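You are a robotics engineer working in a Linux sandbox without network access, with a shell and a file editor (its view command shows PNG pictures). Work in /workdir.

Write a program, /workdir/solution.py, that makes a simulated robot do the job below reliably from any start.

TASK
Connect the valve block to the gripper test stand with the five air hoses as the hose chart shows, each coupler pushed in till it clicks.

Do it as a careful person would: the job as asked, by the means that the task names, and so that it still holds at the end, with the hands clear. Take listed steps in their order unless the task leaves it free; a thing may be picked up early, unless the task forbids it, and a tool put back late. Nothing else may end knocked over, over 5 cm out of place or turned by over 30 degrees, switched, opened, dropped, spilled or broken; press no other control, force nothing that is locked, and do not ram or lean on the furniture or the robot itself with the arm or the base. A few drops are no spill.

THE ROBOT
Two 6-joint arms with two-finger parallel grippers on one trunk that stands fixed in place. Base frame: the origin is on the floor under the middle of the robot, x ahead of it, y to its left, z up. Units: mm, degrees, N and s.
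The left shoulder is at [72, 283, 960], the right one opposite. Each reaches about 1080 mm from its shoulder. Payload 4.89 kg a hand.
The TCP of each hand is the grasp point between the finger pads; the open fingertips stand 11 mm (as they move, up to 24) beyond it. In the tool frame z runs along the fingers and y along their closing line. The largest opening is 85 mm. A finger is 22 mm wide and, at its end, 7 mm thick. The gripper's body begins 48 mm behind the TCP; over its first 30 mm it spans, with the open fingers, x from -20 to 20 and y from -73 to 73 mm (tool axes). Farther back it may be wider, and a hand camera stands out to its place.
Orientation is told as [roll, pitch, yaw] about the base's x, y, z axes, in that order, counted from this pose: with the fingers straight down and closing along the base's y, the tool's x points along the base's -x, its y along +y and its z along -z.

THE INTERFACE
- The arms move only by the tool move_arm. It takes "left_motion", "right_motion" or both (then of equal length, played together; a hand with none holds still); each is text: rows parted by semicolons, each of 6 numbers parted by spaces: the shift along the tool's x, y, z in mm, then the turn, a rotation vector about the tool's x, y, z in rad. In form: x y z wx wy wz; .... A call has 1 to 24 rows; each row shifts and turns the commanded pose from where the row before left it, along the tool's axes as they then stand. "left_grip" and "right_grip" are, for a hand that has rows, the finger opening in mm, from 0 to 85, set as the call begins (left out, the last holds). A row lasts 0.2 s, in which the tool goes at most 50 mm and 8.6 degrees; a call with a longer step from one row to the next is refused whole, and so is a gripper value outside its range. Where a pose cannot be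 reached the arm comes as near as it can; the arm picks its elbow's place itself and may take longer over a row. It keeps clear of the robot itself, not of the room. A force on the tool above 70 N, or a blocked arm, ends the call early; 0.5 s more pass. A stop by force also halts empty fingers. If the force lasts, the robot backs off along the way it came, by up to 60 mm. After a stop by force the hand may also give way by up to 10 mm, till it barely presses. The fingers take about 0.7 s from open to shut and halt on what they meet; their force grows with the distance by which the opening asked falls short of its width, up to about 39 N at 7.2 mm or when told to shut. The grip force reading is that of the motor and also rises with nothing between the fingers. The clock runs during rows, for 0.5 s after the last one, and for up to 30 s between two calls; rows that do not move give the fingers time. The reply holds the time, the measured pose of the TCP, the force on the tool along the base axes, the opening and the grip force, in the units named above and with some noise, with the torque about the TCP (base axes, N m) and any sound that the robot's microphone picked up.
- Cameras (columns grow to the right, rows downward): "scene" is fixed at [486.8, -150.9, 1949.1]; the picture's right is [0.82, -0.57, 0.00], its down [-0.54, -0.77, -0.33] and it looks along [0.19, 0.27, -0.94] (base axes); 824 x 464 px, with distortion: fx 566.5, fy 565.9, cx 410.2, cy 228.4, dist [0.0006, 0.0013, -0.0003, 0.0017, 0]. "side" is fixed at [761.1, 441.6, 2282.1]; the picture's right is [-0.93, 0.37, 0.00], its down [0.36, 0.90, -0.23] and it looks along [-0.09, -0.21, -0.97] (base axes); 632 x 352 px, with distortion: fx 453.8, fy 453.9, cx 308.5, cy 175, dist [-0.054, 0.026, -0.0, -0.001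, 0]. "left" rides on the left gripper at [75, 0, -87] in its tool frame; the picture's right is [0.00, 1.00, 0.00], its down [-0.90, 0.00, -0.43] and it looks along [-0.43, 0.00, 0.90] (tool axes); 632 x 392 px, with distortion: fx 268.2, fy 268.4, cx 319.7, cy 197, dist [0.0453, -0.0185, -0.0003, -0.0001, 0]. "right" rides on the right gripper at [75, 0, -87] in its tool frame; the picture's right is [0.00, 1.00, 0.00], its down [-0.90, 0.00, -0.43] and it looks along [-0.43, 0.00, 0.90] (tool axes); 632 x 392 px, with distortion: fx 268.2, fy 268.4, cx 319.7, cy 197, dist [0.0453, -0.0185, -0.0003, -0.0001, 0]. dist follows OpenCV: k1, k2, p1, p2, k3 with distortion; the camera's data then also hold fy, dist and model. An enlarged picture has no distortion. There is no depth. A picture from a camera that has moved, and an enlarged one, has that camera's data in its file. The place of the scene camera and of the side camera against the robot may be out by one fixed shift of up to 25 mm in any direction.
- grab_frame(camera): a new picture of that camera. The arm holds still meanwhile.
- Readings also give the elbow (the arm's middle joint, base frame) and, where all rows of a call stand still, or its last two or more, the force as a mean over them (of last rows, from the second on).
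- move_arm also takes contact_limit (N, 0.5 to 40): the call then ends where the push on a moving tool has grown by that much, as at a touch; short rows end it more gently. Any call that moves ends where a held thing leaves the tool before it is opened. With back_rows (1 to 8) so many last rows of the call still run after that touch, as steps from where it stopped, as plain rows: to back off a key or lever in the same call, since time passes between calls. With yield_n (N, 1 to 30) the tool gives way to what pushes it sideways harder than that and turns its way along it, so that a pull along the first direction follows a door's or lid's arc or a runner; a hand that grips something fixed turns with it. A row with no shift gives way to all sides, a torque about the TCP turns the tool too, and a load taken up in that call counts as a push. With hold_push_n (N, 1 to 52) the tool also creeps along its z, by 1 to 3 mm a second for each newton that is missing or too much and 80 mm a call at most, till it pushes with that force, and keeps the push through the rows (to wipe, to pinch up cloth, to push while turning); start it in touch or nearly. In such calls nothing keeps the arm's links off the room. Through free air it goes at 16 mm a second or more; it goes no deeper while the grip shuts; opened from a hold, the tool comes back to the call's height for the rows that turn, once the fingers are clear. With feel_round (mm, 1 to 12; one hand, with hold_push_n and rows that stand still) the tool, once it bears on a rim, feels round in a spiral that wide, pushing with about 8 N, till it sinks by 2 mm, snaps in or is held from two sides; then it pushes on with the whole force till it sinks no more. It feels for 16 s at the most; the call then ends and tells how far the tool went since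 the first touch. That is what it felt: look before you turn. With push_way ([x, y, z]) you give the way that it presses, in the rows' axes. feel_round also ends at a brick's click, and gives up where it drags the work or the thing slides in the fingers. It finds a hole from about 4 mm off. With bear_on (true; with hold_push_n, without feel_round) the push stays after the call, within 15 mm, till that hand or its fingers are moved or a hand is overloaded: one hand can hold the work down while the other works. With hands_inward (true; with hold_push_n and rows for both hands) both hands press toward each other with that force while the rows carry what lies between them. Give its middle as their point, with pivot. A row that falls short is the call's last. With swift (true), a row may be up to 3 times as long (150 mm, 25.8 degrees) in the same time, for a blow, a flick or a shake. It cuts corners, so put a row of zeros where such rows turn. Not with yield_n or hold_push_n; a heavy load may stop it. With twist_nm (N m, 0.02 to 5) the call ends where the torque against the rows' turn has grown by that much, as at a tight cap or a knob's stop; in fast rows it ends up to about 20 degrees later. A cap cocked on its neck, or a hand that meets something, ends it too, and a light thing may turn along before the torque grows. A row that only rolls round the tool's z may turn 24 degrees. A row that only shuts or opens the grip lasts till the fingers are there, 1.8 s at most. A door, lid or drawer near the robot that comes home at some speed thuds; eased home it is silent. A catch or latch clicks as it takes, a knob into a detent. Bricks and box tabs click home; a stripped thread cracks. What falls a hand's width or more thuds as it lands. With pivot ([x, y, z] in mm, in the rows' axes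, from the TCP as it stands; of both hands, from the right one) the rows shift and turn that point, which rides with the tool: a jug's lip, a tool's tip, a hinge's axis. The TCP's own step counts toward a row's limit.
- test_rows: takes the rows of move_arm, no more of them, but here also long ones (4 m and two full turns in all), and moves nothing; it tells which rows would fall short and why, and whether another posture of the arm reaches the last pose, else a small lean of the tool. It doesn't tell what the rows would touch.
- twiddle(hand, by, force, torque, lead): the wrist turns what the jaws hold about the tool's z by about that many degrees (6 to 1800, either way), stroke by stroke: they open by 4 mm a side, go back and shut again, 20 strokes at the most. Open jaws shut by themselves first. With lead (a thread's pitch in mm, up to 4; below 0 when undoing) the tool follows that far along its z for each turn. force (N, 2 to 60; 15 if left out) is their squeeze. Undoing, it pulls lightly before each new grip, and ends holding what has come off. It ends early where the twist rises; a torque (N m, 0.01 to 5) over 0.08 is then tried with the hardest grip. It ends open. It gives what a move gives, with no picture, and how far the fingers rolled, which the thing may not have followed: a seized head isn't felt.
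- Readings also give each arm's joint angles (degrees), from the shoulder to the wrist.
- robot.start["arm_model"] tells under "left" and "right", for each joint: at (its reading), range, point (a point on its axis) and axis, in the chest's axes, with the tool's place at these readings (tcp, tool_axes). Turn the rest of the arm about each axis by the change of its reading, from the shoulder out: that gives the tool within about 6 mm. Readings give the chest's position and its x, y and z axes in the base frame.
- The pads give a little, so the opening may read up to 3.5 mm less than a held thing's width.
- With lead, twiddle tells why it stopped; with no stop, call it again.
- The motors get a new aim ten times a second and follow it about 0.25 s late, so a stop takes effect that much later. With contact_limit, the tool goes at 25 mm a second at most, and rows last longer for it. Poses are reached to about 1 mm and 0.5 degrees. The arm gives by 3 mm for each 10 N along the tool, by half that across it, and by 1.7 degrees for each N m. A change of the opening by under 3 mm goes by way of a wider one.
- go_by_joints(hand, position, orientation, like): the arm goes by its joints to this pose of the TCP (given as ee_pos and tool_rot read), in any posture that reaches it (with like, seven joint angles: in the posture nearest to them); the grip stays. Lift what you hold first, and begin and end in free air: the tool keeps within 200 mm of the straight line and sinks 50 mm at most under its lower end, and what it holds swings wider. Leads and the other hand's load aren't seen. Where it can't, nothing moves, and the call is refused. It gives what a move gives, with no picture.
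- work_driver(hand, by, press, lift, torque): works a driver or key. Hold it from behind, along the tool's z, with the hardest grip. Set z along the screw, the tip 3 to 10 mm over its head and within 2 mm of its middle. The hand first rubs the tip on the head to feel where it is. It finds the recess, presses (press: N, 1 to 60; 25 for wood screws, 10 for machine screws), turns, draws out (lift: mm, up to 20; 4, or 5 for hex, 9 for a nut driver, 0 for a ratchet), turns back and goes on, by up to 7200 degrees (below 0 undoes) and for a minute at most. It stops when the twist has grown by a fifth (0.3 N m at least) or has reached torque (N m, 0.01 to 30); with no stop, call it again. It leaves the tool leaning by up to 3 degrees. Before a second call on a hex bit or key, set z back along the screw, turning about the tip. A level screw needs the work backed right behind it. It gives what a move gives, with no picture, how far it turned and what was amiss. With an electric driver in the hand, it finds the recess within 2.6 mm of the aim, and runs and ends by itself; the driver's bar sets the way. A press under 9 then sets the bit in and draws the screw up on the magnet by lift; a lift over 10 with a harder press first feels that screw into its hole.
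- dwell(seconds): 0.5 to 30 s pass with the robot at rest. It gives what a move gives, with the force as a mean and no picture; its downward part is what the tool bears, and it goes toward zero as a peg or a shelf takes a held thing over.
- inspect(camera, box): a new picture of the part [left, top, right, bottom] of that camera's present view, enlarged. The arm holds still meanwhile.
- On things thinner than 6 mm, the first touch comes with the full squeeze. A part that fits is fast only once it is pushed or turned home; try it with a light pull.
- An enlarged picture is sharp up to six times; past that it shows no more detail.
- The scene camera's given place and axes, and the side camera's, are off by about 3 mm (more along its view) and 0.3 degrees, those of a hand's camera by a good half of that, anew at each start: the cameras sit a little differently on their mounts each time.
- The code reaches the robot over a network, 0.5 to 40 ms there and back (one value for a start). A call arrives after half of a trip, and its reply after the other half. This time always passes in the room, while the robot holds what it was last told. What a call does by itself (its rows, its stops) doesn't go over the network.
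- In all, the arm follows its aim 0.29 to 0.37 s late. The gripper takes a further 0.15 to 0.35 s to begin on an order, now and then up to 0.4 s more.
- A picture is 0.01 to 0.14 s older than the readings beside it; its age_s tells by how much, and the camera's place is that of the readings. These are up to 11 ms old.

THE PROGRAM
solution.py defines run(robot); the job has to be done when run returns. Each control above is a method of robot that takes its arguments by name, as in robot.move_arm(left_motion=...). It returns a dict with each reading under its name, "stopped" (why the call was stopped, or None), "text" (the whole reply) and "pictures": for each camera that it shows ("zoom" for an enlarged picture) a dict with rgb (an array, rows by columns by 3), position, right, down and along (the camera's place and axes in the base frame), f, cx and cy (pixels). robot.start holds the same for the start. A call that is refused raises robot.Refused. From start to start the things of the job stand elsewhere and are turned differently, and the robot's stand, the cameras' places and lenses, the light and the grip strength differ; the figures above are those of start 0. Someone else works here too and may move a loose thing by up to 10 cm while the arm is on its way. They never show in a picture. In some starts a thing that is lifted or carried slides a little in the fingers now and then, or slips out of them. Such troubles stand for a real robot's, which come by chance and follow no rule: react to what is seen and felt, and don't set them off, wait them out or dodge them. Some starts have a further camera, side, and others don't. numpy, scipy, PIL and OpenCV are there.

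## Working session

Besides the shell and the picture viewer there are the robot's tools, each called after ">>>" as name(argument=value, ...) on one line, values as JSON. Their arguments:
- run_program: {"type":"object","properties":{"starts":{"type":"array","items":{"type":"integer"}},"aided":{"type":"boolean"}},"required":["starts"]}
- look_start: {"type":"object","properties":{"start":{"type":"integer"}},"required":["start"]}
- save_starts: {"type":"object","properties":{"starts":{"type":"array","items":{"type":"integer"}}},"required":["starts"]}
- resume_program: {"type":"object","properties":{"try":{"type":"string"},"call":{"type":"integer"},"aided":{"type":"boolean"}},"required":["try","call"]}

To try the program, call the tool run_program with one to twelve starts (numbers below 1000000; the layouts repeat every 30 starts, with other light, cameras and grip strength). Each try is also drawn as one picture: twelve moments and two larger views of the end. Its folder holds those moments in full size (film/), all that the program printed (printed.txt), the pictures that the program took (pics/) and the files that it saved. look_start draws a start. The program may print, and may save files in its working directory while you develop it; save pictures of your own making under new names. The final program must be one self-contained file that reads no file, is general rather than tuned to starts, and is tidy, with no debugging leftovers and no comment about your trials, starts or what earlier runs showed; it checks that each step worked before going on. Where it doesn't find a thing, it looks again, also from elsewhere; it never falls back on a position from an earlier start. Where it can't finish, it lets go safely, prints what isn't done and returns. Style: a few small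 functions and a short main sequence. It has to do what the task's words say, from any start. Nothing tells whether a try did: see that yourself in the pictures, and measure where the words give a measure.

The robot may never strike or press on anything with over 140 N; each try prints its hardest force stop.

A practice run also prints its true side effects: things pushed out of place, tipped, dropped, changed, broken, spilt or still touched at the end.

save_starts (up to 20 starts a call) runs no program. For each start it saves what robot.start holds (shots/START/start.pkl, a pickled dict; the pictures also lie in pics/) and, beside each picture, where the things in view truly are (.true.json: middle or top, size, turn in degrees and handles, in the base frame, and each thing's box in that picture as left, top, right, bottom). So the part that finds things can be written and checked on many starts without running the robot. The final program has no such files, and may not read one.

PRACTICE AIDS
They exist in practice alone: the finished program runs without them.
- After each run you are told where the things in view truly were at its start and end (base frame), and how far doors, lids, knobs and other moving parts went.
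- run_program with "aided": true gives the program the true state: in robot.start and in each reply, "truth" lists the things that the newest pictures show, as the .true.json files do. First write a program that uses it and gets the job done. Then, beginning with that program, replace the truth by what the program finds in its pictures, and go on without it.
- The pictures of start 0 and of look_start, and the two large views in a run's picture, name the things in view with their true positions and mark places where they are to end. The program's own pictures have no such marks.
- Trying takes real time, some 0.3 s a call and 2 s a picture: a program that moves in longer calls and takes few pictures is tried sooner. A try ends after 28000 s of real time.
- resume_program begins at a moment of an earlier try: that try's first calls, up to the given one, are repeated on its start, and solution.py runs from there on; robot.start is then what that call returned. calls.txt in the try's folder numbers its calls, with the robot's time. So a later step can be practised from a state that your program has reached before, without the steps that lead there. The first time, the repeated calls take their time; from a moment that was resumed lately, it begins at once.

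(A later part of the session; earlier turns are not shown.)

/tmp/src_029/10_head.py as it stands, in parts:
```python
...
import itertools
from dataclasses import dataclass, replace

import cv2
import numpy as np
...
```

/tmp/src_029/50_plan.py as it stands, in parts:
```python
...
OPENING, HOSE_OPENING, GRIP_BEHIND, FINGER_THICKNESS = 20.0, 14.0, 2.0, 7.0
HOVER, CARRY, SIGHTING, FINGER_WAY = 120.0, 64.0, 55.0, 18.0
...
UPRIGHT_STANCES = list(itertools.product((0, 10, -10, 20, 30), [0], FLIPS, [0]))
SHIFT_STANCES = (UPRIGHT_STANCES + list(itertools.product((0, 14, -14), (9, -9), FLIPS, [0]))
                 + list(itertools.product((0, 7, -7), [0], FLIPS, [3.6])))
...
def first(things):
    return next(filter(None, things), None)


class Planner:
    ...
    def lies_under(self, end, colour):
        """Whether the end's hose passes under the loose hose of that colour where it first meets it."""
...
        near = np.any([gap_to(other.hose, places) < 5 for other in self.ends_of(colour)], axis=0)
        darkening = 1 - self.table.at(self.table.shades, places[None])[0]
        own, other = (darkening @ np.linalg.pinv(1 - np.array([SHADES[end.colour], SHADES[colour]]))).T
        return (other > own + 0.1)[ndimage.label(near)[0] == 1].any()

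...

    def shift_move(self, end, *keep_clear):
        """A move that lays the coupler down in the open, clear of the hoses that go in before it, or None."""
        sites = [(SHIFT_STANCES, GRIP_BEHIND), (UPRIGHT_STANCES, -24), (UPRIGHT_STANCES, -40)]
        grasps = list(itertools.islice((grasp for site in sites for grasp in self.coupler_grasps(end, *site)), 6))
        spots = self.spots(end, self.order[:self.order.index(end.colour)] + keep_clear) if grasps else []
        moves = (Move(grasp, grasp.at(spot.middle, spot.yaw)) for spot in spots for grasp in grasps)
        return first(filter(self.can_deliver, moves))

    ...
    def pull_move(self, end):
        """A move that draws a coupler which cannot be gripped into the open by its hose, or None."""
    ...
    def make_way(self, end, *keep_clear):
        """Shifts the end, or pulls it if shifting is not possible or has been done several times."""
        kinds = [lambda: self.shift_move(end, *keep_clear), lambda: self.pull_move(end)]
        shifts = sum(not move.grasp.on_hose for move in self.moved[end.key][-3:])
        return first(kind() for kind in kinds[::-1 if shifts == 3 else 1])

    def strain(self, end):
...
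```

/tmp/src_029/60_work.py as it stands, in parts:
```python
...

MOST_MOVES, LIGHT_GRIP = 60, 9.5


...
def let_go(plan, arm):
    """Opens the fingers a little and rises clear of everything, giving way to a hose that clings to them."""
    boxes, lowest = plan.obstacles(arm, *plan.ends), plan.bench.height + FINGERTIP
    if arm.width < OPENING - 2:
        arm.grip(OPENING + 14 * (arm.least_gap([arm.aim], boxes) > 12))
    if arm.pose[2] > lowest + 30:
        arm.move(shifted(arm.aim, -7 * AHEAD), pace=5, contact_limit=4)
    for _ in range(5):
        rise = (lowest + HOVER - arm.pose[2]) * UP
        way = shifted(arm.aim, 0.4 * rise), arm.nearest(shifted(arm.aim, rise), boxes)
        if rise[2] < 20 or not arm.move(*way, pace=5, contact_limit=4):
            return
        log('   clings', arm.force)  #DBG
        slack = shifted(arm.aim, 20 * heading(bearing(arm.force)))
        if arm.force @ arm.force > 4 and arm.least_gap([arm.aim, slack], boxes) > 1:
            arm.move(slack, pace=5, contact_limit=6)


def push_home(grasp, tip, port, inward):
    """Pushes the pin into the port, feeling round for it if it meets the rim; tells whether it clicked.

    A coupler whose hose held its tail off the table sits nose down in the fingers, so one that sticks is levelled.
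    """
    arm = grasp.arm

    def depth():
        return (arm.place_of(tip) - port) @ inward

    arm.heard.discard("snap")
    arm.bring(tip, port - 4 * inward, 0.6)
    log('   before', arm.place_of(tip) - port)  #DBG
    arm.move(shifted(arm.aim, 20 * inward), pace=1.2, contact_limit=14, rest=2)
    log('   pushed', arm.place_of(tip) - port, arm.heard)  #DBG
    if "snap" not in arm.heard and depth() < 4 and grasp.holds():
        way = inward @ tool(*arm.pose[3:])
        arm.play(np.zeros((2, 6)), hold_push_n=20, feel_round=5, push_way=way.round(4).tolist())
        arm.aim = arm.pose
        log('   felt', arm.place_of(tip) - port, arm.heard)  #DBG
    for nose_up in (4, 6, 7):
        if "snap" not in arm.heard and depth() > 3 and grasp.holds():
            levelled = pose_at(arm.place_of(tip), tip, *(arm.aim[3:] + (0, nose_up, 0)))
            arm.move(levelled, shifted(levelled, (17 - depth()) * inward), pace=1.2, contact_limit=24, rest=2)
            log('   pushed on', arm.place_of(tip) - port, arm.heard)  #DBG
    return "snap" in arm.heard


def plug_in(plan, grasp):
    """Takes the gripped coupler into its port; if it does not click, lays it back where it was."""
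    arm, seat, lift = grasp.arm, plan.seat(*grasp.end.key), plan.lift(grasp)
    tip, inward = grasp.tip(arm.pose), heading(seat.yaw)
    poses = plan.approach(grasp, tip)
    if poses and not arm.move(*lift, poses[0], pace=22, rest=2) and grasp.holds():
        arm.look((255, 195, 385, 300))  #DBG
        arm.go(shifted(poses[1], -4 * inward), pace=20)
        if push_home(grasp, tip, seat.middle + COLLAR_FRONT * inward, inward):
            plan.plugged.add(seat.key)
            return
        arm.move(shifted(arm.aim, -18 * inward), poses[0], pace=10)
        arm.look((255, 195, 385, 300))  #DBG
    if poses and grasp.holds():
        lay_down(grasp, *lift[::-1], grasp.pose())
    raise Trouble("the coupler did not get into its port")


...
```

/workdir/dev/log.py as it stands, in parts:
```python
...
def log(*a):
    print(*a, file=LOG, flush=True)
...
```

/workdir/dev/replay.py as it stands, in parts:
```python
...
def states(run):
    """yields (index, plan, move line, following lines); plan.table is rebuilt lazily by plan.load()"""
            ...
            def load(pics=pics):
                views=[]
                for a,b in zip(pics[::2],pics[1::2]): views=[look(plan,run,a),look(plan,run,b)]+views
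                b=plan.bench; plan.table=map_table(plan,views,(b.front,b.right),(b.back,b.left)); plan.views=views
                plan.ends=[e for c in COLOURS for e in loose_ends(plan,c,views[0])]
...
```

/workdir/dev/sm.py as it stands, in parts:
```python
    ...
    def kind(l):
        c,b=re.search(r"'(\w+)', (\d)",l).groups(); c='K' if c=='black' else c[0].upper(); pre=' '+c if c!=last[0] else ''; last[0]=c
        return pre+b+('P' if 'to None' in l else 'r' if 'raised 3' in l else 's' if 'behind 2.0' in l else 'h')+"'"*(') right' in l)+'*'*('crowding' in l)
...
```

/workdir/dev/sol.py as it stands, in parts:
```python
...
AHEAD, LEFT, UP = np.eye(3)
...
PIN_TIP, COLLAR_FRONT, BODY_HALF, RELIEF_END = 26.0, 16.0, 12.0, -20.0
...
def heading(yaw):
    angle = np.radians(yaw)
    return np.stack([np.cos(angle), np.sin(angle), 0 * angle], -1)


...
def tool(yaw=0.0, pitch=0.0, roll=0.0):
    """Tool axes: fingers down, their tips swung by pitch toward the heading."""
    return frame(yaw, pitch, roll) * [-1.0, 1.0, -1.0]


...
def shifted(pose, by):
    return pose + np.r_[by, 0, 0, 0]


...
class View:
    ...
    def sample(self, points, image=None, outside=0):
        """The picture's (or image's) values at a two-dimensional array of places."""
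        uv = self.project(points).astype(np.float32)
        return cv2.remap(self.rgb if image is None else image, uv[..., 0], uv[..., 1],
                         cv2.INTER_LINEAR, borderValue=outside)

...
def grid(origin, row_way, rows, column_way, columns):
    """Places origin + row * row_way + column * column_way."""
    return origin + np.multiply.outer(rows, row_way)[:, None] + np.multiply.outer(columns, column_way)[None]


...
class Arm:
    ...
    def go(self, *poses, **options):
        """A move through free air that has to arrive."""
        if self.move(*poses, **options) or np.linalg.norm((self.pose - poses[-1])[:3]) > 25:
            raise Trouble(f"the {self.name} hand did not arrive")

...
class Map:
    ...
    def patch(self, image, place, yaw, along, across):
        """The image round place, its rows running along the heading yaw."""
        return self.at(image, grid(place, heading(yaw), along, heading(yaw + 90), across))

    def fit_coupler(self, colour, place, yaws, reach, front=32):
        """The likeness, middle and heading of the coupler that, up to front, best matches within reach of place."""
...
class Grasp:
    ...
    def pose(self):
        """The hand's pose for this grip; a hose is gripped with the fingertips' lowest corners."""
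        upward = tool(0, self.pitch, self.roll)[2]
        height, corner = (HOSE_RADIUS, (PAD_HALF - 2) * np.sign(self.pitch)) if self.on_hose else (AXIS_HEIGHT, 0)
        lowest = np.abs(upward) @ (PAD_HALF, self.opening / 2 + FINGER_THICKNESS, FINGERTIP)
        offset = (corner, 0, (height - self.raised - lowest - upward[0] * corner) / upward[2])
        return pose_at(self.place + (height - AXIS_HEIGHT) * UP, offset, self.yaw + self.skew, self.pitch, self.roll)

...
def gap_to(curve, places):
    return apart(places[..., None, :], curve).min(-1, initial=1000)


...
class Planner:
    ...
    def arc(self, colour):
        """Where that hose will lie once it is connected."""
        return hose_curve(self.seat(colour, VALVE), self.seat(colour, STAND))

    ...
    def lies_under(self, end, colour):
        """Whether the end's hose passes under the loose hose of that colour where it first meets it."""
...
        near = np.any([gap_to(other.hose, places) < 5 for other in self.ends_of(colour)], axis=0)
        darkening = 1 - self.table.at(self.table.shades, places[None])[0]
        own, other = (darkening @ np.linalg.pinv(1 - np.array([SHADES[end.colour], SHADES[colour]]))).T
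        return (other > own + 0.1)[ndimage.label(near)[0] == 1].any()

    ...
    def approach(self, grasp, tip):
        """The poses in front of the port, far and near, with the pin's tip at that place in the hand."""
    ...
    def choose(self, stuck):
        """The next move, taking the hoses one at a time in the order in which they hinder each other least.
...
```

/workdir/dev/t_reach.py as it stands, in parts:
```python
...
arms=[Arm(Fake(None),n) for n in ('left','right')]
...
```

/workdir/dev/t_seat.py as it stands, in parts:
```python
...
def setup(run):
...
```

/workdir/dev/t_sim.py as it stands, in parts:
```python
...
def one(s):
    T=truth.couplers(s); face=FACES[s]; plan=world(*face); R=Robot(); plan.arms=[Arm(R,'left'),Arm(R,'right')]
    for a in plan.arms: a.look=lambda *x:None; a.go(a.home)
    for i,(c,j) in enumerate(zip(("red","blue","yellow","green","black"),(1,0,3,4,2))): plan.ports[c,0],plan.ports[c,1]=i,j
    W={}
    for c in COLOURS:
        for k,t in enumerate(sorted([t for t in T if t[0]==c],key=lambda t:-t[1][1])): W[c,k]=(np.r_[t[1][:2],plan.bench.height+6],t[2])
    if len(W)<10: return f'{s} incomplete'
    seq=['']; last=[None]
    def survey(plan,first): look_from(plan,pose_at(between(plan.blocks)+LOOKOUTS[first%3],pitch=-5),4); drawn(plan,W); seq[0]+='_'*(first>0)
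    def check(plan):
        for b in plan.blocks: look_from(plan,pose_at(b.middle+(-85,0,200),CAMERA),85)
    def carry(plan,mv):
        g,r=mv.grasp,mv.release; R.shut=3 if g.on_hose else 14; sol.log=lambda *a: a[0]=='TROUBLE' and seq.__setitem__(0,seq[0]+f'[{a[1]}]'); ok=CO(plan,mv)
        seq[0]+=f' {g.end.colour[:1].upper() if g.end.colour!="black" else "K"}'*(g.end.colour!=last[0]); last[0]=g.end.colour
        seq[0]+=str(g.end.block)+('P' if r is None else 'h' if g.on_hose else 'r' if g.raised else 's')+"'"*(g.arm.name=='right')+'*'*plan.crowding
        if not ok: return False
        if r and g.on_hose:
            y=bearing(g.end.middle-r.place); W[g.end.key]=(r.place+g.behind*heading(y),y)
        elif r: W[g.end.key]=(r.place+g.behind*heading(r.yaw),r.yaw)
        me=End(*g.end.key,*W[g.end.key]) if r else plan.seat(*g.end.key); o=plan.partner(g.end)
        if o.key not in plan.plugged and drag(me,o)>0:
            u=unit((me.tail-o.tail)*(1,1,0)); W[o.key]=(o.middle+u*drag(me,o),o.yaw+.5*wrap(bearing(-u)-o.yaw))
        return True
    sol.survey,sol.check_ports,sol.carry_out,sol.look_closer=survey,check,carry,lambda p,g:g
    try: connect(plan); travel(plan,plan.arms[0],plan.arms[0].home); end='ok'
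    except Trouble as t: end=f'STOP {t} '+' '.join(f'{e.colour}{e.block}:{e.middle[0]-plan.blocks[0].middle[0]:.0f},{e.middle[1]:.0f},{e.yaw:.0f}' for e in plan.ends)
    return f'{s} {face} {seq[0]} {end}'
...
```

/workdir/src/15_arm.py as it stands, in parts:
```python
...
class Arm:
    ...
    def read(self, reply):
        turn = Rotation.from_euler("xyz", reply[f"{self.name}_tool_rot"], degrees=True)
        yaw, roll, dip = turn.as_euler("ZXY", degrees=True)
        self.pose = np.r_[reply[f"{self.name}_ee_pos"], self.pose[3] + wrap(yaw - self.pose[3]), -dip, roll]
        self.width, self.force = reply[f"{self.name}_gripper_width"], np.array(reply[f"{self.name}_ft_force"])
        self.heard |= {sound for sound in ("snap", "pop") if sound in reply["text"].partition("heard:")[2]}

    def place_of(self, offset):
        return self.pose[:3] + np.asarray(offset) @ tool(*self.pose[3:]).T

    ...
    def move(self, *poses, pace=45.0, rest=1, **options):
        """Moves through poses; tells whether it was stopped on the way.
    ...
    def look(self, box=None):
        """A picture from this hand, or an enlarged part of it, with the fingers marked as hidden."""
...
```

```bash
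cd /workdir; python - <<'E'
p='src/60_work.py'; s=open(p).read()
s=s.replace('''MOST_MOVES, LIGHT_GRIP = 60, 9.5
''','''MOST_MOVES, LIGHT_GRIP, BETWEEN_FINGERS = 60, 9.5, (255, 195, 385, 300)
''')
s=s.replace('''def push_home(grasp, tip, port, inward):
    """Pushes the pin into the port, feeling round for it if it meets the rim; tells whether it clicked.

    A coupler whose hose held its tail off the table sits nose down in the fingers, so one that sticks is levelled.
    """
''','''def look_at_held(arm, tip):
    """By how much the held coupler points down, and the place of its tip in the hand as corrected for that.

    One whose hose held its tail off the table is gripped nose down, and its coloured body seems to begin farther on.
    """
    ahead, along = heading(arm.pose[3]), np.arange(-20, 12, 0.25)
    axis = grid(arm.place_of(tip) - PIN_TIP * ahead, ahead, along, np.cross(UP, ahead), np.linspace(-2, 2, 17))
    rgb = arm.look(BETWEEN_FINGERS).sample(axis).mean(1)
    rise = ndimage.gaussian_filter1d(np.ptp(rgb, axis=1) / (rgb.max(1) + 10), 4, order=1)
    droop = np.clip(2.6 * (along[rise.argmax()] + 8.5), 0, 40) * (rise.max() > 0.02)
    log('   droop', round(droop, 1), along[rise.argmax()], round(rise.max(), 3))  #DBG
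    return droop, tip - (0.15 * droop * ahead + min(0.2 * droop, 3.6) * UP) @ tool(*arm.pose[3:])


def push_home(grasp, tip, port, inward):
    """Pushes the pin in, feeling round if it meets the rim and levelling it if it sticks; tells whether it clicked."""
''')
s=s.replace('''        arm.look((255, 195, 385, 300))  #DBG
        arm.go(shifted(poses[1], -4 * inward), pace=20)
''','''        droop, tip = look_at_held(arm, tip)
        far, near = plan.approach(replace(grasp, pitch=grasp.pitch + droop), tip) or poses
        arm.go(far, shifted(near, -4 * inward), pace=20)
''')
s=s.replace("arm.move(shifted(arm.aim, -18 * inward), poses[0], pace=10)\n        arm.look((255, 195, 385, 300))  #DBG\n","arm.move(shifted(arm.aim, -18 * inward), far, poses[0], pace=10)\n")
open(p,'w').write(s)
E
./mk.sh; python - <<'E'
import re
L=open('/workdir/runs/029_start232/log.txt').read().split('\n')
on=False
for l in L:
    if l.startswith('MOVE'): on=l.split()[1] in('8','9')
    if on and 'picture' not in l: print(re.sub(r' head pan.*?\]','',l)[:200])
E
python dev/replay.py 3 620 029_start232:5,6,8,9,10,11
```

```text
MOVE 8 ('blue', 0) left [702.7 124.1 866.4] 56 behind 2.0 0 0 0 raised 3.6 to (array([599. , 280.8, 866.4]), 110, 64.0) blue yellow green 
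  [168] t=354 l rows=10 {'left_grip': 20.0} [703.0, 124.8, 1007.9] [0.2, -0.1, 56.2] f [0.39, 0.12, -0.33] w 19.6 0.0
   closer [703.6 124.4 866.4] 55 was [702.7 124.1 866.4] 56 room 8.5 was 9.0 gap 57.1
  [170] t=356 l rows=7  [704.0, 125.4, 905.9] [0.2, -0.1, 55.1] f [0.3, -0.5, -0.7] w 19.6 0.1
  [171] t=358 l rows=2  [703.9, 124.3, 903.2] [0.2, -0.1, 55.1] f [-0.9, 0.4, -0.3] w 19.6 0.1
  [172] t=360 l rows=14 {'contact_limit': 3} [703.8, 123.7, 888.7] [0.2, 0.0, 55.1] f [-0.4, 0.7, 1.1] w 19.6 0.2 stopped in row 12 (left hand): the force on the tool changed by as much as was asked; 
   down [ 0.2 -0.7  0.7  0.1 -0.   0.2]
  [173] t=362 l rows=1 {'left_grip': 9.5} [703.3, 123.8, 889.6] [0.0, 0.0, 55.2] f [0.22, -0.39, 2.29] w 12.6 15.3
  [174] t=363 l rows=23 {'contact_limit': 6} [699.6, 118.5, 895.2] [0.1, 0.0, 55.2] f [-0.4, -0.4, 0.8] w 7.9 0.2 stopped in row 4 (left hand): the held thing left the tool; the commanded pose is now 
  [175] t=364 l rows=4 {'contact_limit': 4} [699.4, 118.6, 894.4] [0.1, 0.0, 55.2] f [-0.2, -0.1, -0.8] w 7.9 0.0 stopped in row 3 (left hand): the force on the tool changed by as much as was asked; t
TROUBLE it slipped out of the fingers
  [176] t=366 l rows=1 {'left_grip': np.float64(34.0)} [699.3, 118.5, 894.4] [0.1, 0.0, 55.2] f [-0.22, 0.01, -0.06] w 33.9 0.1
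  [177] t=371 l rows=24 {'contact_limit': 4} [699.9, 118.7, 1004.3] [0.1, 0.0, 55.2] f [0.0, -0.1, 0.4] w 33.9 0.0
  [178] t=374 l rows=10 {'left_grip': 4} [659.9, 60.7, 1226.3] [0.2, 5.0, 0.1] f [-0.94, 0.09, 0.59] w 4.1 0.1
ENDS yellow0:704,-193,21 yellow1:727,-260,21 green0:758,412,57 green1:801,355,61 blue0:706,123,53 blue1:763,-106,-13
MOVE 9 ('blue', 0) left [720.4 142.6 866.4] 53 behind -24 0 0 0 raised 0 to (array([569.8,  97.6, 866.4]), 82, 64.0) blue yellow green 
  [181] t=380 l rows=10 {'left_grip': 20.0} [719.7, 142.2, 1005.4] [0.2, -0.2, 52.7] f [0.58, -0.13, -0.65] w 20.4 0.0
   closer [721.  142.3 866.4] 53 was [720.4 142.6 866.4] 53 room 7.0 was 9.0 gap 37.6
  [183] t=382 l rows=7  [720.4, 142.5, 901.6] [0.2, -0.2, 52.7] f [-0.1, -0.3, -0.4] w 20.4 0.0
  [184] t=384 l rows=2  [721.4, 142.6, 899.8] [0.2, -0.2, 52.7] f [0.4, -0.6, -0.2] w 20.4 0.1
  [185] t=386 l rows=12 {'contact_limit': 3} [722.9, 142.6, 884.2] [0.2, -0.2, 52.7] f [0.2, -0.3, 1.6] w 20.4 0.0 stopped in row 12 (left hand): the force on the tool changed by as much as was asked;
   down [ 1.9  0.3 -0.2 -0.3  0.2  0.2]
  [186] t=388 l rows=6 {'contact_limit': 5} [714.0, 131.6, 885.2] [0.2, -0.2, 52.7] f [-0.2, 0.8, -0.2] w 20.4 0.1
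   ran in [ -7.  -10.7   0.8  -0.3   0.2   0.2]
  [187] t=390 l rows=1 {'left_grip': 0} [714.0, 131.6, 885.2] [0.2, -0.2, 52.7] f [0.14, 0.11, 0.22] w 13.8 43.0
  [188] t=394 l rows=19 {'contact_limit': 6} [692.0, 115.0, 948.6] [-0.1, -0.1, 55.1] f [0.8, 1.0, -0.3] w 13.8 42.8
  [189] t=396 l rows=19 {'contact_limit': 6} [674.2, 112.9, 948.9] [-0.3, -0.1, 60.1] f [3.1, 0.5, -0.2] w 13.8 42.7 stopped in row 6 (left hand): the force on the tool changed by as much as was asked
  [190] t=400 l rows=14 {'contact_limit': 4} [674.1, 112.1, 915.0] [-0.2, 0.0, 60.6] f [3.0, 0.6, -0.4] w 13.8 42.6
  [191] t=403 l rows=13 {'contact_limit': 4} [674.7, 112.5, 887.0] [-0.3, -0.1, 60.6] f [4.0, 2.2, 0.0] w 13.8 43.2
  [192] t=404 l rows=1 {'left_grip': np.float64(34.0)} [675.0, 112.9, 887.7] [-0.3, -0.2, 60.5] f [4.12, 0.6, 1.18] w 34.8 0.1
  [193] t=408 l rows=13 {'contact_limit': 4} [674.0, 112.1, 947.0] [-0.1, -0.1, 60.5] f [3.4, 0.0, -0.7] w 34.3 0.1
  [194] t=410 l rows=13 {'contact_limit': 4} [675.5, 112.5, 979.0] [-0.4, -0.4, 60.4] f [5.7, 1.2, -1.8] w 34.7 0.1 stopped in row 9 (left hand): the force on the tool changed by as much as was asked;
   clings [ 5.7  1.2 -1.8]
  [195] t=412 l rows=6 {'contact_limit': 6} [693.0, 115.8, 979.5] [0.0, -0.2, 60.4] f [0.7, -0.4, 0.3] w 34.2 0.0
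  [196] t=414 l rows=6 {'contact_limit': 4} [694.0, 116.4, 997.3] [-0.3, -0.3, 60.5] f [1.8, -1.2, -0.8] w 34.2 0.0 stopped in row 6 (left hand): the force on the tool changed by as much as was asked;
   clings [ 1.8 -1.2 -0.8]
  [197] t=415 l rows=5 {'contact_limit': 6} [709.9, 105.5, 998.2] [-0.2, -0.3, 60.4] f [0.2, -0.2, -0.2] w 34.3 0.1
  [198] t=418 l rows=11 {'left_grip': 4} [660.6, 60.8, 1226.5] [0.0, 4.9, 0.0] f [-0.63, -0.18, 0.86] w 4.1 0.1 heard: pop
  [201] t=424 l rows=5 {'left_grip': 4} [711.4, 185.1, 1235.0] [0.0, 5.0, 0.0] f [0.29, 0.51, 0.13] w 4.1 0.1
  [204] t=430 l rows=10  [348.6, 321.3, 1280.6] [0.2, 0.0, 0.0] f [-0.4, 0.0, -0.1] w 4.1 0.0
  [205] t=434 r rows=15 {'right_grip': 4} [659.2, -33.0, 1208.2] [-0.2, 5.0, 0.1] f [-0.04, 0.78, 0.8] w 3.8 0.1
ENDS yellow0:704,-193,19 yellow1:727,-260,20 green0:756,365,71 green1:765,143,25? blue0:673,98,62 blue1:762,-106,-12
['32:5', '32:6', '32:8', '32:9', '32:10', '32:11']
```

View /workdir/v/x.png

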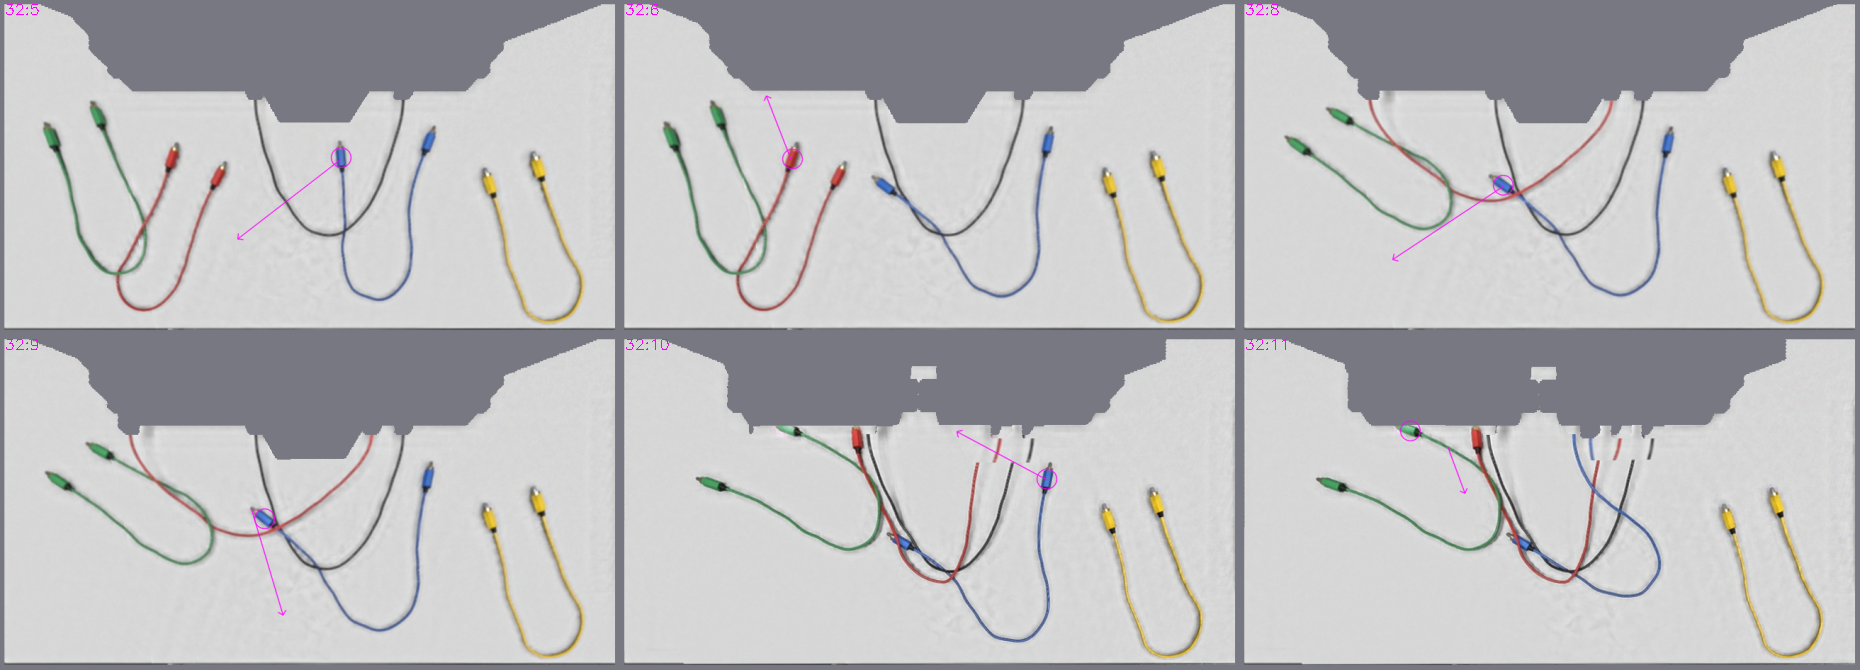

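```bash
cd /workdir; python - <<'E'
p='src/50_plan.py'; s=open(p).read()
s=s.replace('''    def shift_move(self, end, *keep_clear):
        """A move that lays the coupler down in the open, clear of the hoses that go in before it, or None."""
        sites = [(SHIFT_STANCES, GRIP_BEHIND), (UPRIGHT_STANCES, -24), (UPRIGHT_STANCES, -40)]
''','''    def shift_move(self, end, *keep_clear, run_in=False):
        """A move that lays the coupler down in the open, clear of the hoses that go in before it, or None."""
        sites = [(UPRIGHT_STANCES, -24), (UPRIGHT_STANCES, -40)] if run_in else [(SHIFT_STANCES, GRIP_BEHIND)]
''')
s=s.replace('''        """Shifts the end, or pulls it if shifting is not possible or has been done several times."""
        kinds = [lambda: self.shift_move(end, *keep_clear), lambda: self.pull_move(end)]
        shifts = sum(not move.grasp.on_hose for move in self.moved[end.key][-3:])
        return first(kind() for kind in kinds[::-1 if shifts == 3 else 1])
''','''        """Shifts the end, or else pulls it, or else runs in on it; three moves of a kind make that kind yield."""
        shift, pull = partial(self.shift_move, end, *keep_clear), partial(self.pull_move, end)
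        run_in, pulled = partial(shift, run_in=True), [move.grasp.on_hose for move in self.moved[end.key][-3:]]
        kinds = ((pull, shift, run_in) if pulled == [False] * 3 else
                 (shift, run_in, pull) if pulled == [True] * 3 else (shift, pull, run_in))
        return first(kind() for kind in kinds)
''')
open(p,'w').write(s)
p='src/10_head.py'; s=open(p).read()
s=s.replace("from dataclasses import dataclass, replace\n","from dataclasses import dataclass, replace\nfrom functools import partial\n")
open(p,'w').write(s)
p='src/60_work.py'; s=open(p).read()
s=s.replace('''    for _ in range(5):
        rise = (lowest + HOVER - arm.pose[2]) * UP
''','''    for height in [HOVER] + [2 * HOVER] * 7:
        rise = (lowest + height - arm.pose[2]) * UP
''')
open(p,'w').write(s)
E
./mk.sh; ./build.sh /tmp/final.py; python - <<'E'
import re
for run,ks in (('029_start321',('7','8','9','12','13')),('029_start219',('4','5','6'))):
  L=open(f'/workdir/runs/{run}/log.txt').read().split('\n'); on=False
  for l in L:
    if l.startswith('MOVE'): on=l.split()[1] in ks
    if on and not l.startswith(('  [','ENDS')): print(re.sub(r' head pan.*?\]','',l)[:170])
E
python dev/replay.py 3 620 029_start321:7,8,12,13 029_start219:4,5
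```

```text
1398 lines
MOVE 7 ('blue', 0) left [621.4 137.2 867.1] 83 behind 2.0 0 0 0 raised 3.6 to (array([507.3, 206.7, 867.1]), 98, 64.0) blue yellow green 
   closer [621.7 138.7 867.1] 78 was [621.4 137.2 867.1] 83 room -2.0 was 7.0 gap 77.2
TROUBLE it does not lie as expected
MOVE 8 ('blue', 0) right [619.2  33.7 867.1] -29 behind 140.0 0 0 0 raised 0 to (array([ 534.2, -113.5,  867.1]), 11, 8) blue yellow green 
   closer [619.2  33.7 867.1] -47 was [619.2  33.7 867.1] -29 room -10.0 was 7.0 gap 94.6
TROUBLE it does not lie as expected
IDLE
MOVE 13 ('blue', 0) left [621.6 137.3 867.1] 84 behind 2.0 0 0 0 raised 0 to (array([507.3, 206.7, 867.1]), 98, 64.0) blue yellow green crowding
   closer [622.  138.7 867.1] 76 was [621.6 137.3 867.1] 84 room -17.0 was -8.0 gap 75.8
   down [ 0.2 -1.2  7.4  0.1 -0.1  0.1]
TROUBLE the fingers met something
MOVE 4 ('blue', 0) left [642.5  56.1 865.6] 12 behind 2.0 0 0 0 raised 3.6 to (array([685.6, 279.6, 865.6]), 64, 64.0) blue yellow green 
   closer [643.6  55.7 865.6] 12 was [642.5  56.1 865.6] 12 room 8.0 was 8.5 gap 20.6
   down [-0.3 -0.4  0.7  0.   0.1  0.1]
   clings [ 3.5 -0.6 -1.2]
MOVE 5 ('blue', 0) left [642.5  51.2 865.6] 10 behind 2.0 0 0 0 raised 3.6 to (array([626.9, 159.4, 865.6]), 101, 64.0) blue yellow green 
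   closer [643.6  51.1 865.6] 10 was [642.5  51.2 865.6] 10 room 7.0 was 7.0 gap 16.4
   down [-0.3 -0.2  9.8 -0.6 -0.7 -0.3]
TROUBLE the fingers met something
MOVE 6 ('blue', 0) left [683.9  58.7 865.6] 10 behind -40 0 0 0 raised 0 to (array([624.6, 171.2, 865.6]), 101, 64.0) blue yellow green 
   closer [684.   59.4 865.6] 11 was [683.9  58.7 865.6] 10 room -17.0 was 2.0 gap 21.7
TROUBLE it does not lie as expected
['21:7', '21:8', '21:12', '21:13', '19:4', '19:5']
```

View /workdir/v/x.png

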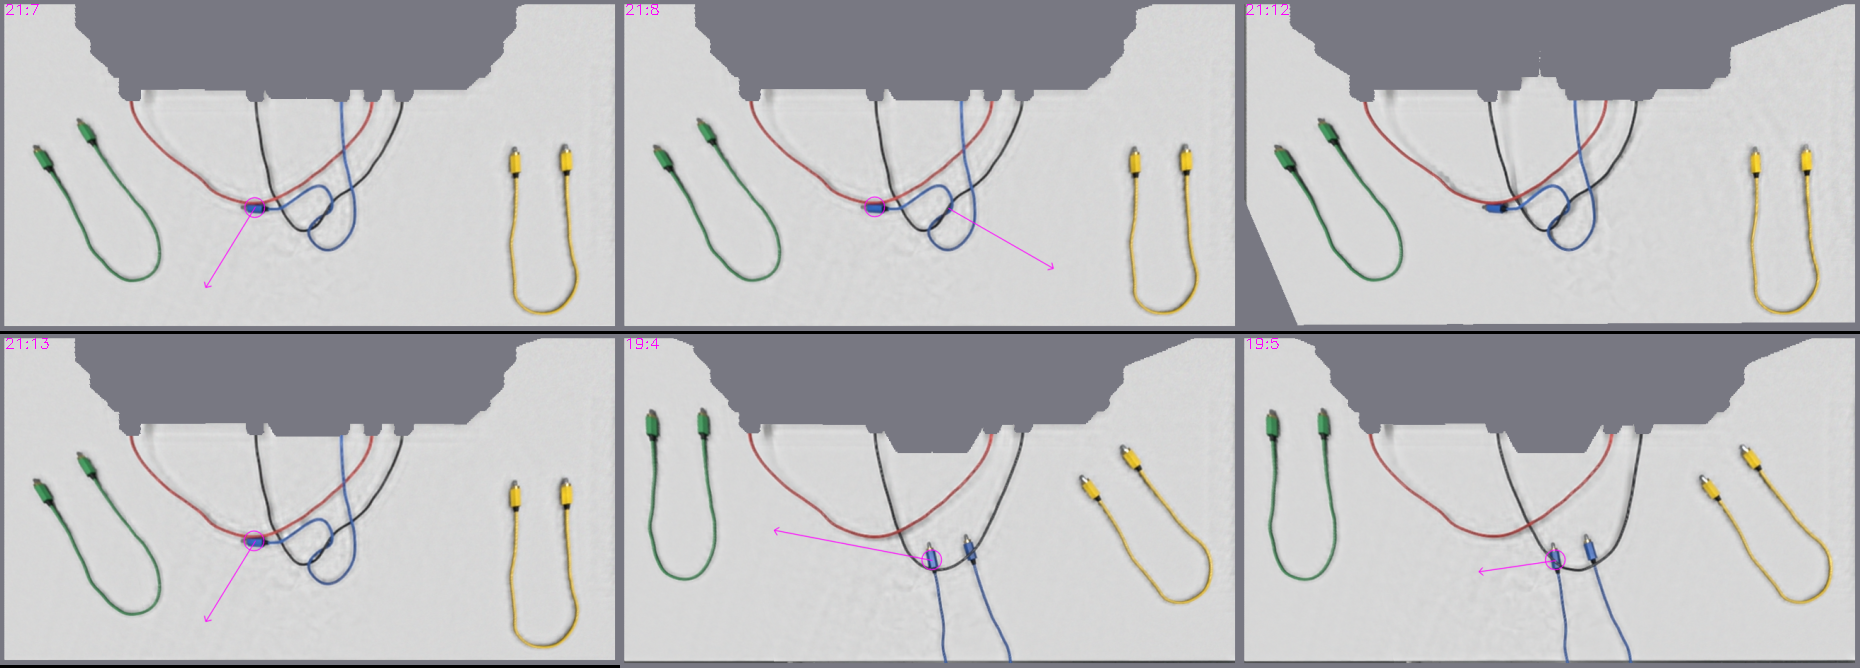

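```bash
cd /workdir; cat > dev/st_raised2.py <<'E'
import sys,glob,os,pickle; sys.path.insert(0,'dev')
from replay import *
from multiprocessing import Pool
def one(run):
    out=[]
    S=[(k,line,rest) for k,_,line,rest in states(run)]
    for k,plan,line,rest in states(run):
        if 'raised 3.6' not in line or 'crowding' in line or k>40: continue
        plan.load(); key=eval(re.search(r"\(.*?\)",line)[0]); e=next((e for e in plan.ends if e.key==key),None)
        if not e: continue
        txt='\n'.join(rest); t=plan.table
        if 'not lie as' in txt: continue
        res='slip' if 'slipped' in txt else 'met' if 'met something' in txt else 'shut' if 'shut to' in txt else 'cling' if 'clings' in txt else 'ok'
        g=[l for l in rest if "'contact_limit': 6" in l]
        if res=='ok' and g and 'stopped' in g[-1]: res='short'
        along,across=np.mgrid[-40:23,-30:31]; L={n:t.patch(l,e.middle,e.yaw,along[:,0],across[0]) for n,l in t.layers.items()}
        oth=sum(l*((n!=e.colour)|(abs(across)>11)) for n,l in L.items())>.7
        f=[min((oth&(along<-8)&(along>lo)&(s*across>6)&(s*across<13)).sum() for s in(1,-1)) for lo in(-24,-40)]
        im=t.patch(t.shades,e.middle,e.yaw,np.arange(35,-55,-.75),np.arange(35,-35,-.75))
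        out.append(dict(run=run,k=k,res=res,f=f,im=np.clip(im*215,0,255).astype(np.uint8)))
    return out
runs=[os.path.basename(r) for r in sorted(glob.glob('runs/02[1-49]_*'))]
with Pool(2) as p: D=sum(p.map(one,runs),[])
pickle.dump(D,open('/tmp/raised.pk','wb'))
D.sort(key=lambda d:(d['res']=='ok',d['res'],-d['f'][0])); ims=[]
for d in D:
    im=d['im'].copy(); cv2.putText(im,f"{d['res']} {d['f'][0]} {d['f'][1]}",(1,10),0,.4,(255,0,255),1); cv2.putText(im,f"{d['run'][9:]}:{d['k']}",(1,116),0,.4,(255,0,255),1); ims.append(im)
C=20
while len(ims)%C: ims.append(ims[0]*0)
cv2.imwrite('v/x.png',np.vstack([np.hstack(ims[i:i+C]) for i in range(0,len(ims),C)])[...,::-1]); print(collections.Counter((d['res'],d['f'][0]>8) for d in D))
E
python dev/st_raised2.py
```

```text
Counter({('ok', np.False_): 91, ('slip', np.False_): 16, ('met', np.False_): 14, ('ok', np.True_): 7, ('cling', np.False_): 3, ('cling', np.True_): 1, ('short', np.True_): 1, ('short', np.False_): 1, ('shut', np.False_): 1, ('slip', np.True_): 1})
```

View /workdir/v/x.png

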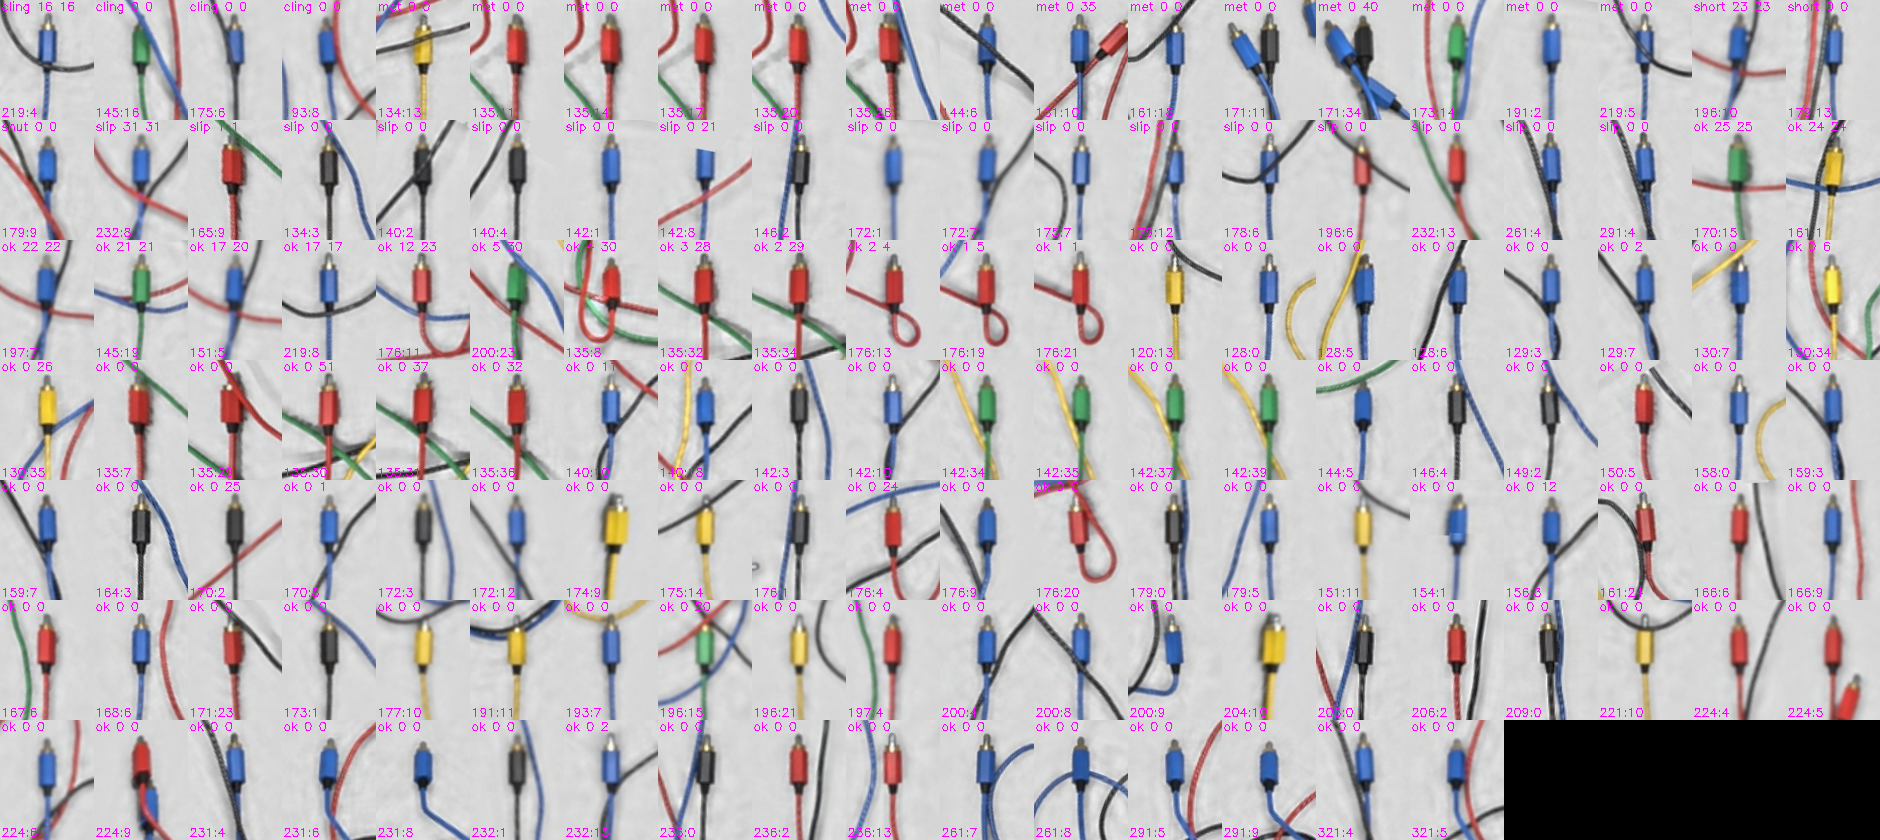

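```bash
cd /workdir; python - <<'E'
p='src/50_plan.py'; s=open(p).read()
s=s.replace('''        """Whether the end's hose passes under the loose hose of that colour where it first meets it."""
        places = ndimage.zoom(end.hose, (5, 1), order=1, mode="nearest")
''','''        """Whether the end's hose passes under the loose hose of that colour where it first meets it, not far away."""
        places = ndimage.zoom(end.hose[:60], (5, 1), order=1, mode="nearest")
''')
open(p,'w').write(s)
E
./mk.sh; ./build.sh /tmp/final.py; python dev/rechoose.py 3 640 029_start219:0 029_start206:0 029_start232:9; python - <<'E'
import sys; sys.path.insert(0,'/workdir/dev')
from replay import *
sol.log=print
D=pickle.load(open('/tmp/tilt1.pk','rb'))
for d in [d for d in D if d['run']=='029_start291']:
    plan=setup(d['run']); v=look(plan,d['run'],d['pic']); arm=plan.arms[pk.load(d['run'],d['pic'])['side']=='right']
    tip=(d['tip']-arm.pose[:3])@tool(*arm.pose[3:]); arm.look=lambda box:v
    dr,t=look_at_held(arm,tip); print(d['key'],(arm.place_of(t)-d['tip']).round(1))
E
sed -i 's/a.look=lambda \*x:None;/a.look=lambda *x:None; sol.look_at_held=lambda arm,tip:(rng.choice([0,0,12,38]),tip);/' dev/t_sim.py; timeout 300 python dev/t_sim.py 3 9 19 21; rm -rf /tmp/src_030; cp -r src /tmp/src_030
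```

```text
1398 lines
19:0 ('black', 0) left P p6 sk0 h64  ('black', 'red', 'blue', 'yellow', 'green') 0.0
06:0 ('black', 1) left r p0 sk0 h64  ('black', 'blue', 'red', 'yellow', 'green') 0.3
32:9 ('blue', 0) left r p0 sk0 h64  ('blue', 'yellow', 'green') 0.3
   droop 0.0 -6.5 0.009
('black', 0) [0. 0. 0.]
   droop 0.0 -0.75 0.004
('black', 1) [0. 0. 0.]
   droop 0.0 -9.5 0.06
('red', 0) [0. 0. 0.]
   droop 0.0 -9.5 0.061
('red', 1) [0. 0. 0.]
   droop 0.0 -10.25 0.058
('blue', 1) [0. 0. 0.]
   droop 28.0 2.25 0.053
('blue', 0) [-4.2 -0.  -3.6]
   droop 34.4 4.75 0.048
('blue', 0) [-5.2 -0.  -3.6]
   droop 15.0 -2.75 0.059
('blue', 0) [-2.2  0.  -3. ]
   droop 0.0 -9.75 0.07
('yellow', 1) [0. 0. 0.]
   droop 0.0 -10.0 0.07
('yellow', 0) [0. 0. 0.]
   droop 0.0 -8.75 0.044
('green', 0) [0. 0. 0.]
   droop 0.0 -9.5 0.045
('green', 1) [0. 0. 0.]
3 (100, 0)  B0s K0P1P R0P1P B1P'0P Y0s1s0P1P' G1s0P1P ok 9
9 (100, 0)  B0r1h K0P1P R0P1P B1P0P Y0s'1h'1h1h'1P0P G1s0h0P1P ok 23
19 (0, 100)  B0s K0P1P R0P1P B1P0P Y0s1s0P1P G1s0P1P ok 9
21 (50, 0)  B0s K0P1P R0P1P B1P0P Y0s1h1P0P G1s0P1P ok 10
```

```bash
cd /workdir; python - <<'E'
import sys; sys.path.insert(0,'/workdir/dev')
from replay import *
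k,plan,line,rest=next(states('029_start219')); plan.load(); plan.choose(0)
for e in plan.ends: print(e.key,e.middle.round(),round(gap_to(plan.arc('black'),e.middle)),len(e.hose),e.colour!='black' and plan.lies_under(e,'black'))
print(plan.arc('black')[::4].round()[:,:2].tolist())
E
```

```text
('red', 0) [739. 283. 866.] 158 88 False
('red', 1) [753. 213. 866.] 86 88 False
('yellow', 0) [ 744. -168.  866.] 112 88 False
('yellow', 1) [ 786. -224.  866.] 165 88 False
('green', 0) [832. 451. 866.] 322 88 False
('green', 1) [834. 379. 866.] 250 88 False
('blue', 0) [634.  65. 866.] 9 1 True
('blue', 1) [658.   3. 866.] 11 31 True
('black', 0) [782.  68. 866.] 61 88 False
('black', 1) [796.  -4. 866.] 56 88 False
[[809.0, 130.0], [752.0, 126.0], [706.0, 114.0], [672.0, 95.0], [649.0, 73.0], [637.0, 48.0], [637.0, 22.0], [649.0, -3.0], [672.0, -25.0], [706.0, -43.0], [751.0, -55.0], [809.0, -60.0]]
```

```bash
cd /workdir; grep ENDS runs/029_start219/log.txt | head -3; grep -h ENDS runs/022_start159/log.txt | head -2;  grep -h ENDS runs/021_start129/log.txt | head -1; python - <<'E'
import sys; sys.path.insert(0,'/workdir/dev')
from replay import *
k,plan,line,rest=next(states('029_start219')); plan.load(); t=plan.table
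p=np.array([637,69,866.])
for y in (17,-163,0,180): print(y,t.fit_coupler('blue',p,y+np.arange(-20,21,2),9))
im=t.patch(t.shades,p,0,np.arange(45,-55,-.25),np.arange(45,-45,-.25)); L=t.patch(t.layers['blue'],p,0,np.arange(45,-55,-.25),np.arange(45,-45,-.25))
cv2.imwrite('v/x.png',np.hstack([np.clip(im*215,0,255)[...,::-1],np.repeat(L[...,None],3,2)*255]).astype(np.uint8))
E
```

```text
ENDS red0:740,283,12 red1:752,213,11 yellow0:744,-168,38 yellow1:786,-225,40 green0:831,450,2 green1:834,379,3 blue0:635,65,183 blue1:658,3,16 black0:781,67,-1 black1:796,-5,-2
ENDS red0:738,283,12 red1:753,213,11 yellow0:743,-168,38 yellow1:785,-225,39 green0:831,450,3 green1:833,378,1 blue0:635,71,17 blue1:656,2,17 black1:796,-5,-5
ENDS red0:739,284,12 red1:753,213,12 yellow0:743,-168,39 yellow1:785,-225,40 green0:831,450,3 green1:833,378,2 blue0:645,57,12 blue1:658,3,16
ENDS red0:739,283,12 red1:753,212,11 yellow0:744,-168,39 yellow1:786,-225,40 green0:832,449,2 green1:834,378,2 blue0:634,65,183 blue1:658,3,17 black0:787,67,1 black1:796,-5,-2
ENDS red0:739,283,12 red1:753,212,11 yellow0:744,-168,38 yellow1:786,-225,40 green0:832,449,2 green1:834,378,3 blue0:637,71,17 blue1:696,-92,-27 black0:787,63,16 black1:791,-8,16
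ENDS red0:740,284,12 red1:753,213,11 yellow0:744,-167,39 yellow1:787,-225,38 green0:833,451,4 green1:835,379,2 blue0:634,66,183 blue1:658,3,17 black0:781,68,1 black1:797,-4,-1
17 (np.float32(0.608738), array([638.1,  67.1, 866. ]), np.int64(3))
-163 (np.float32(0.63005286), array([634.2,  65.8, 866. ]), np.int64(-177))
0 (np.float32(0.6102584), array([639.1,  67.1, 866. ]), np.int64(2))
180 (np.float32(0.63084817), array([635.1,  65.9, 866. ]), np.int64(182))
```

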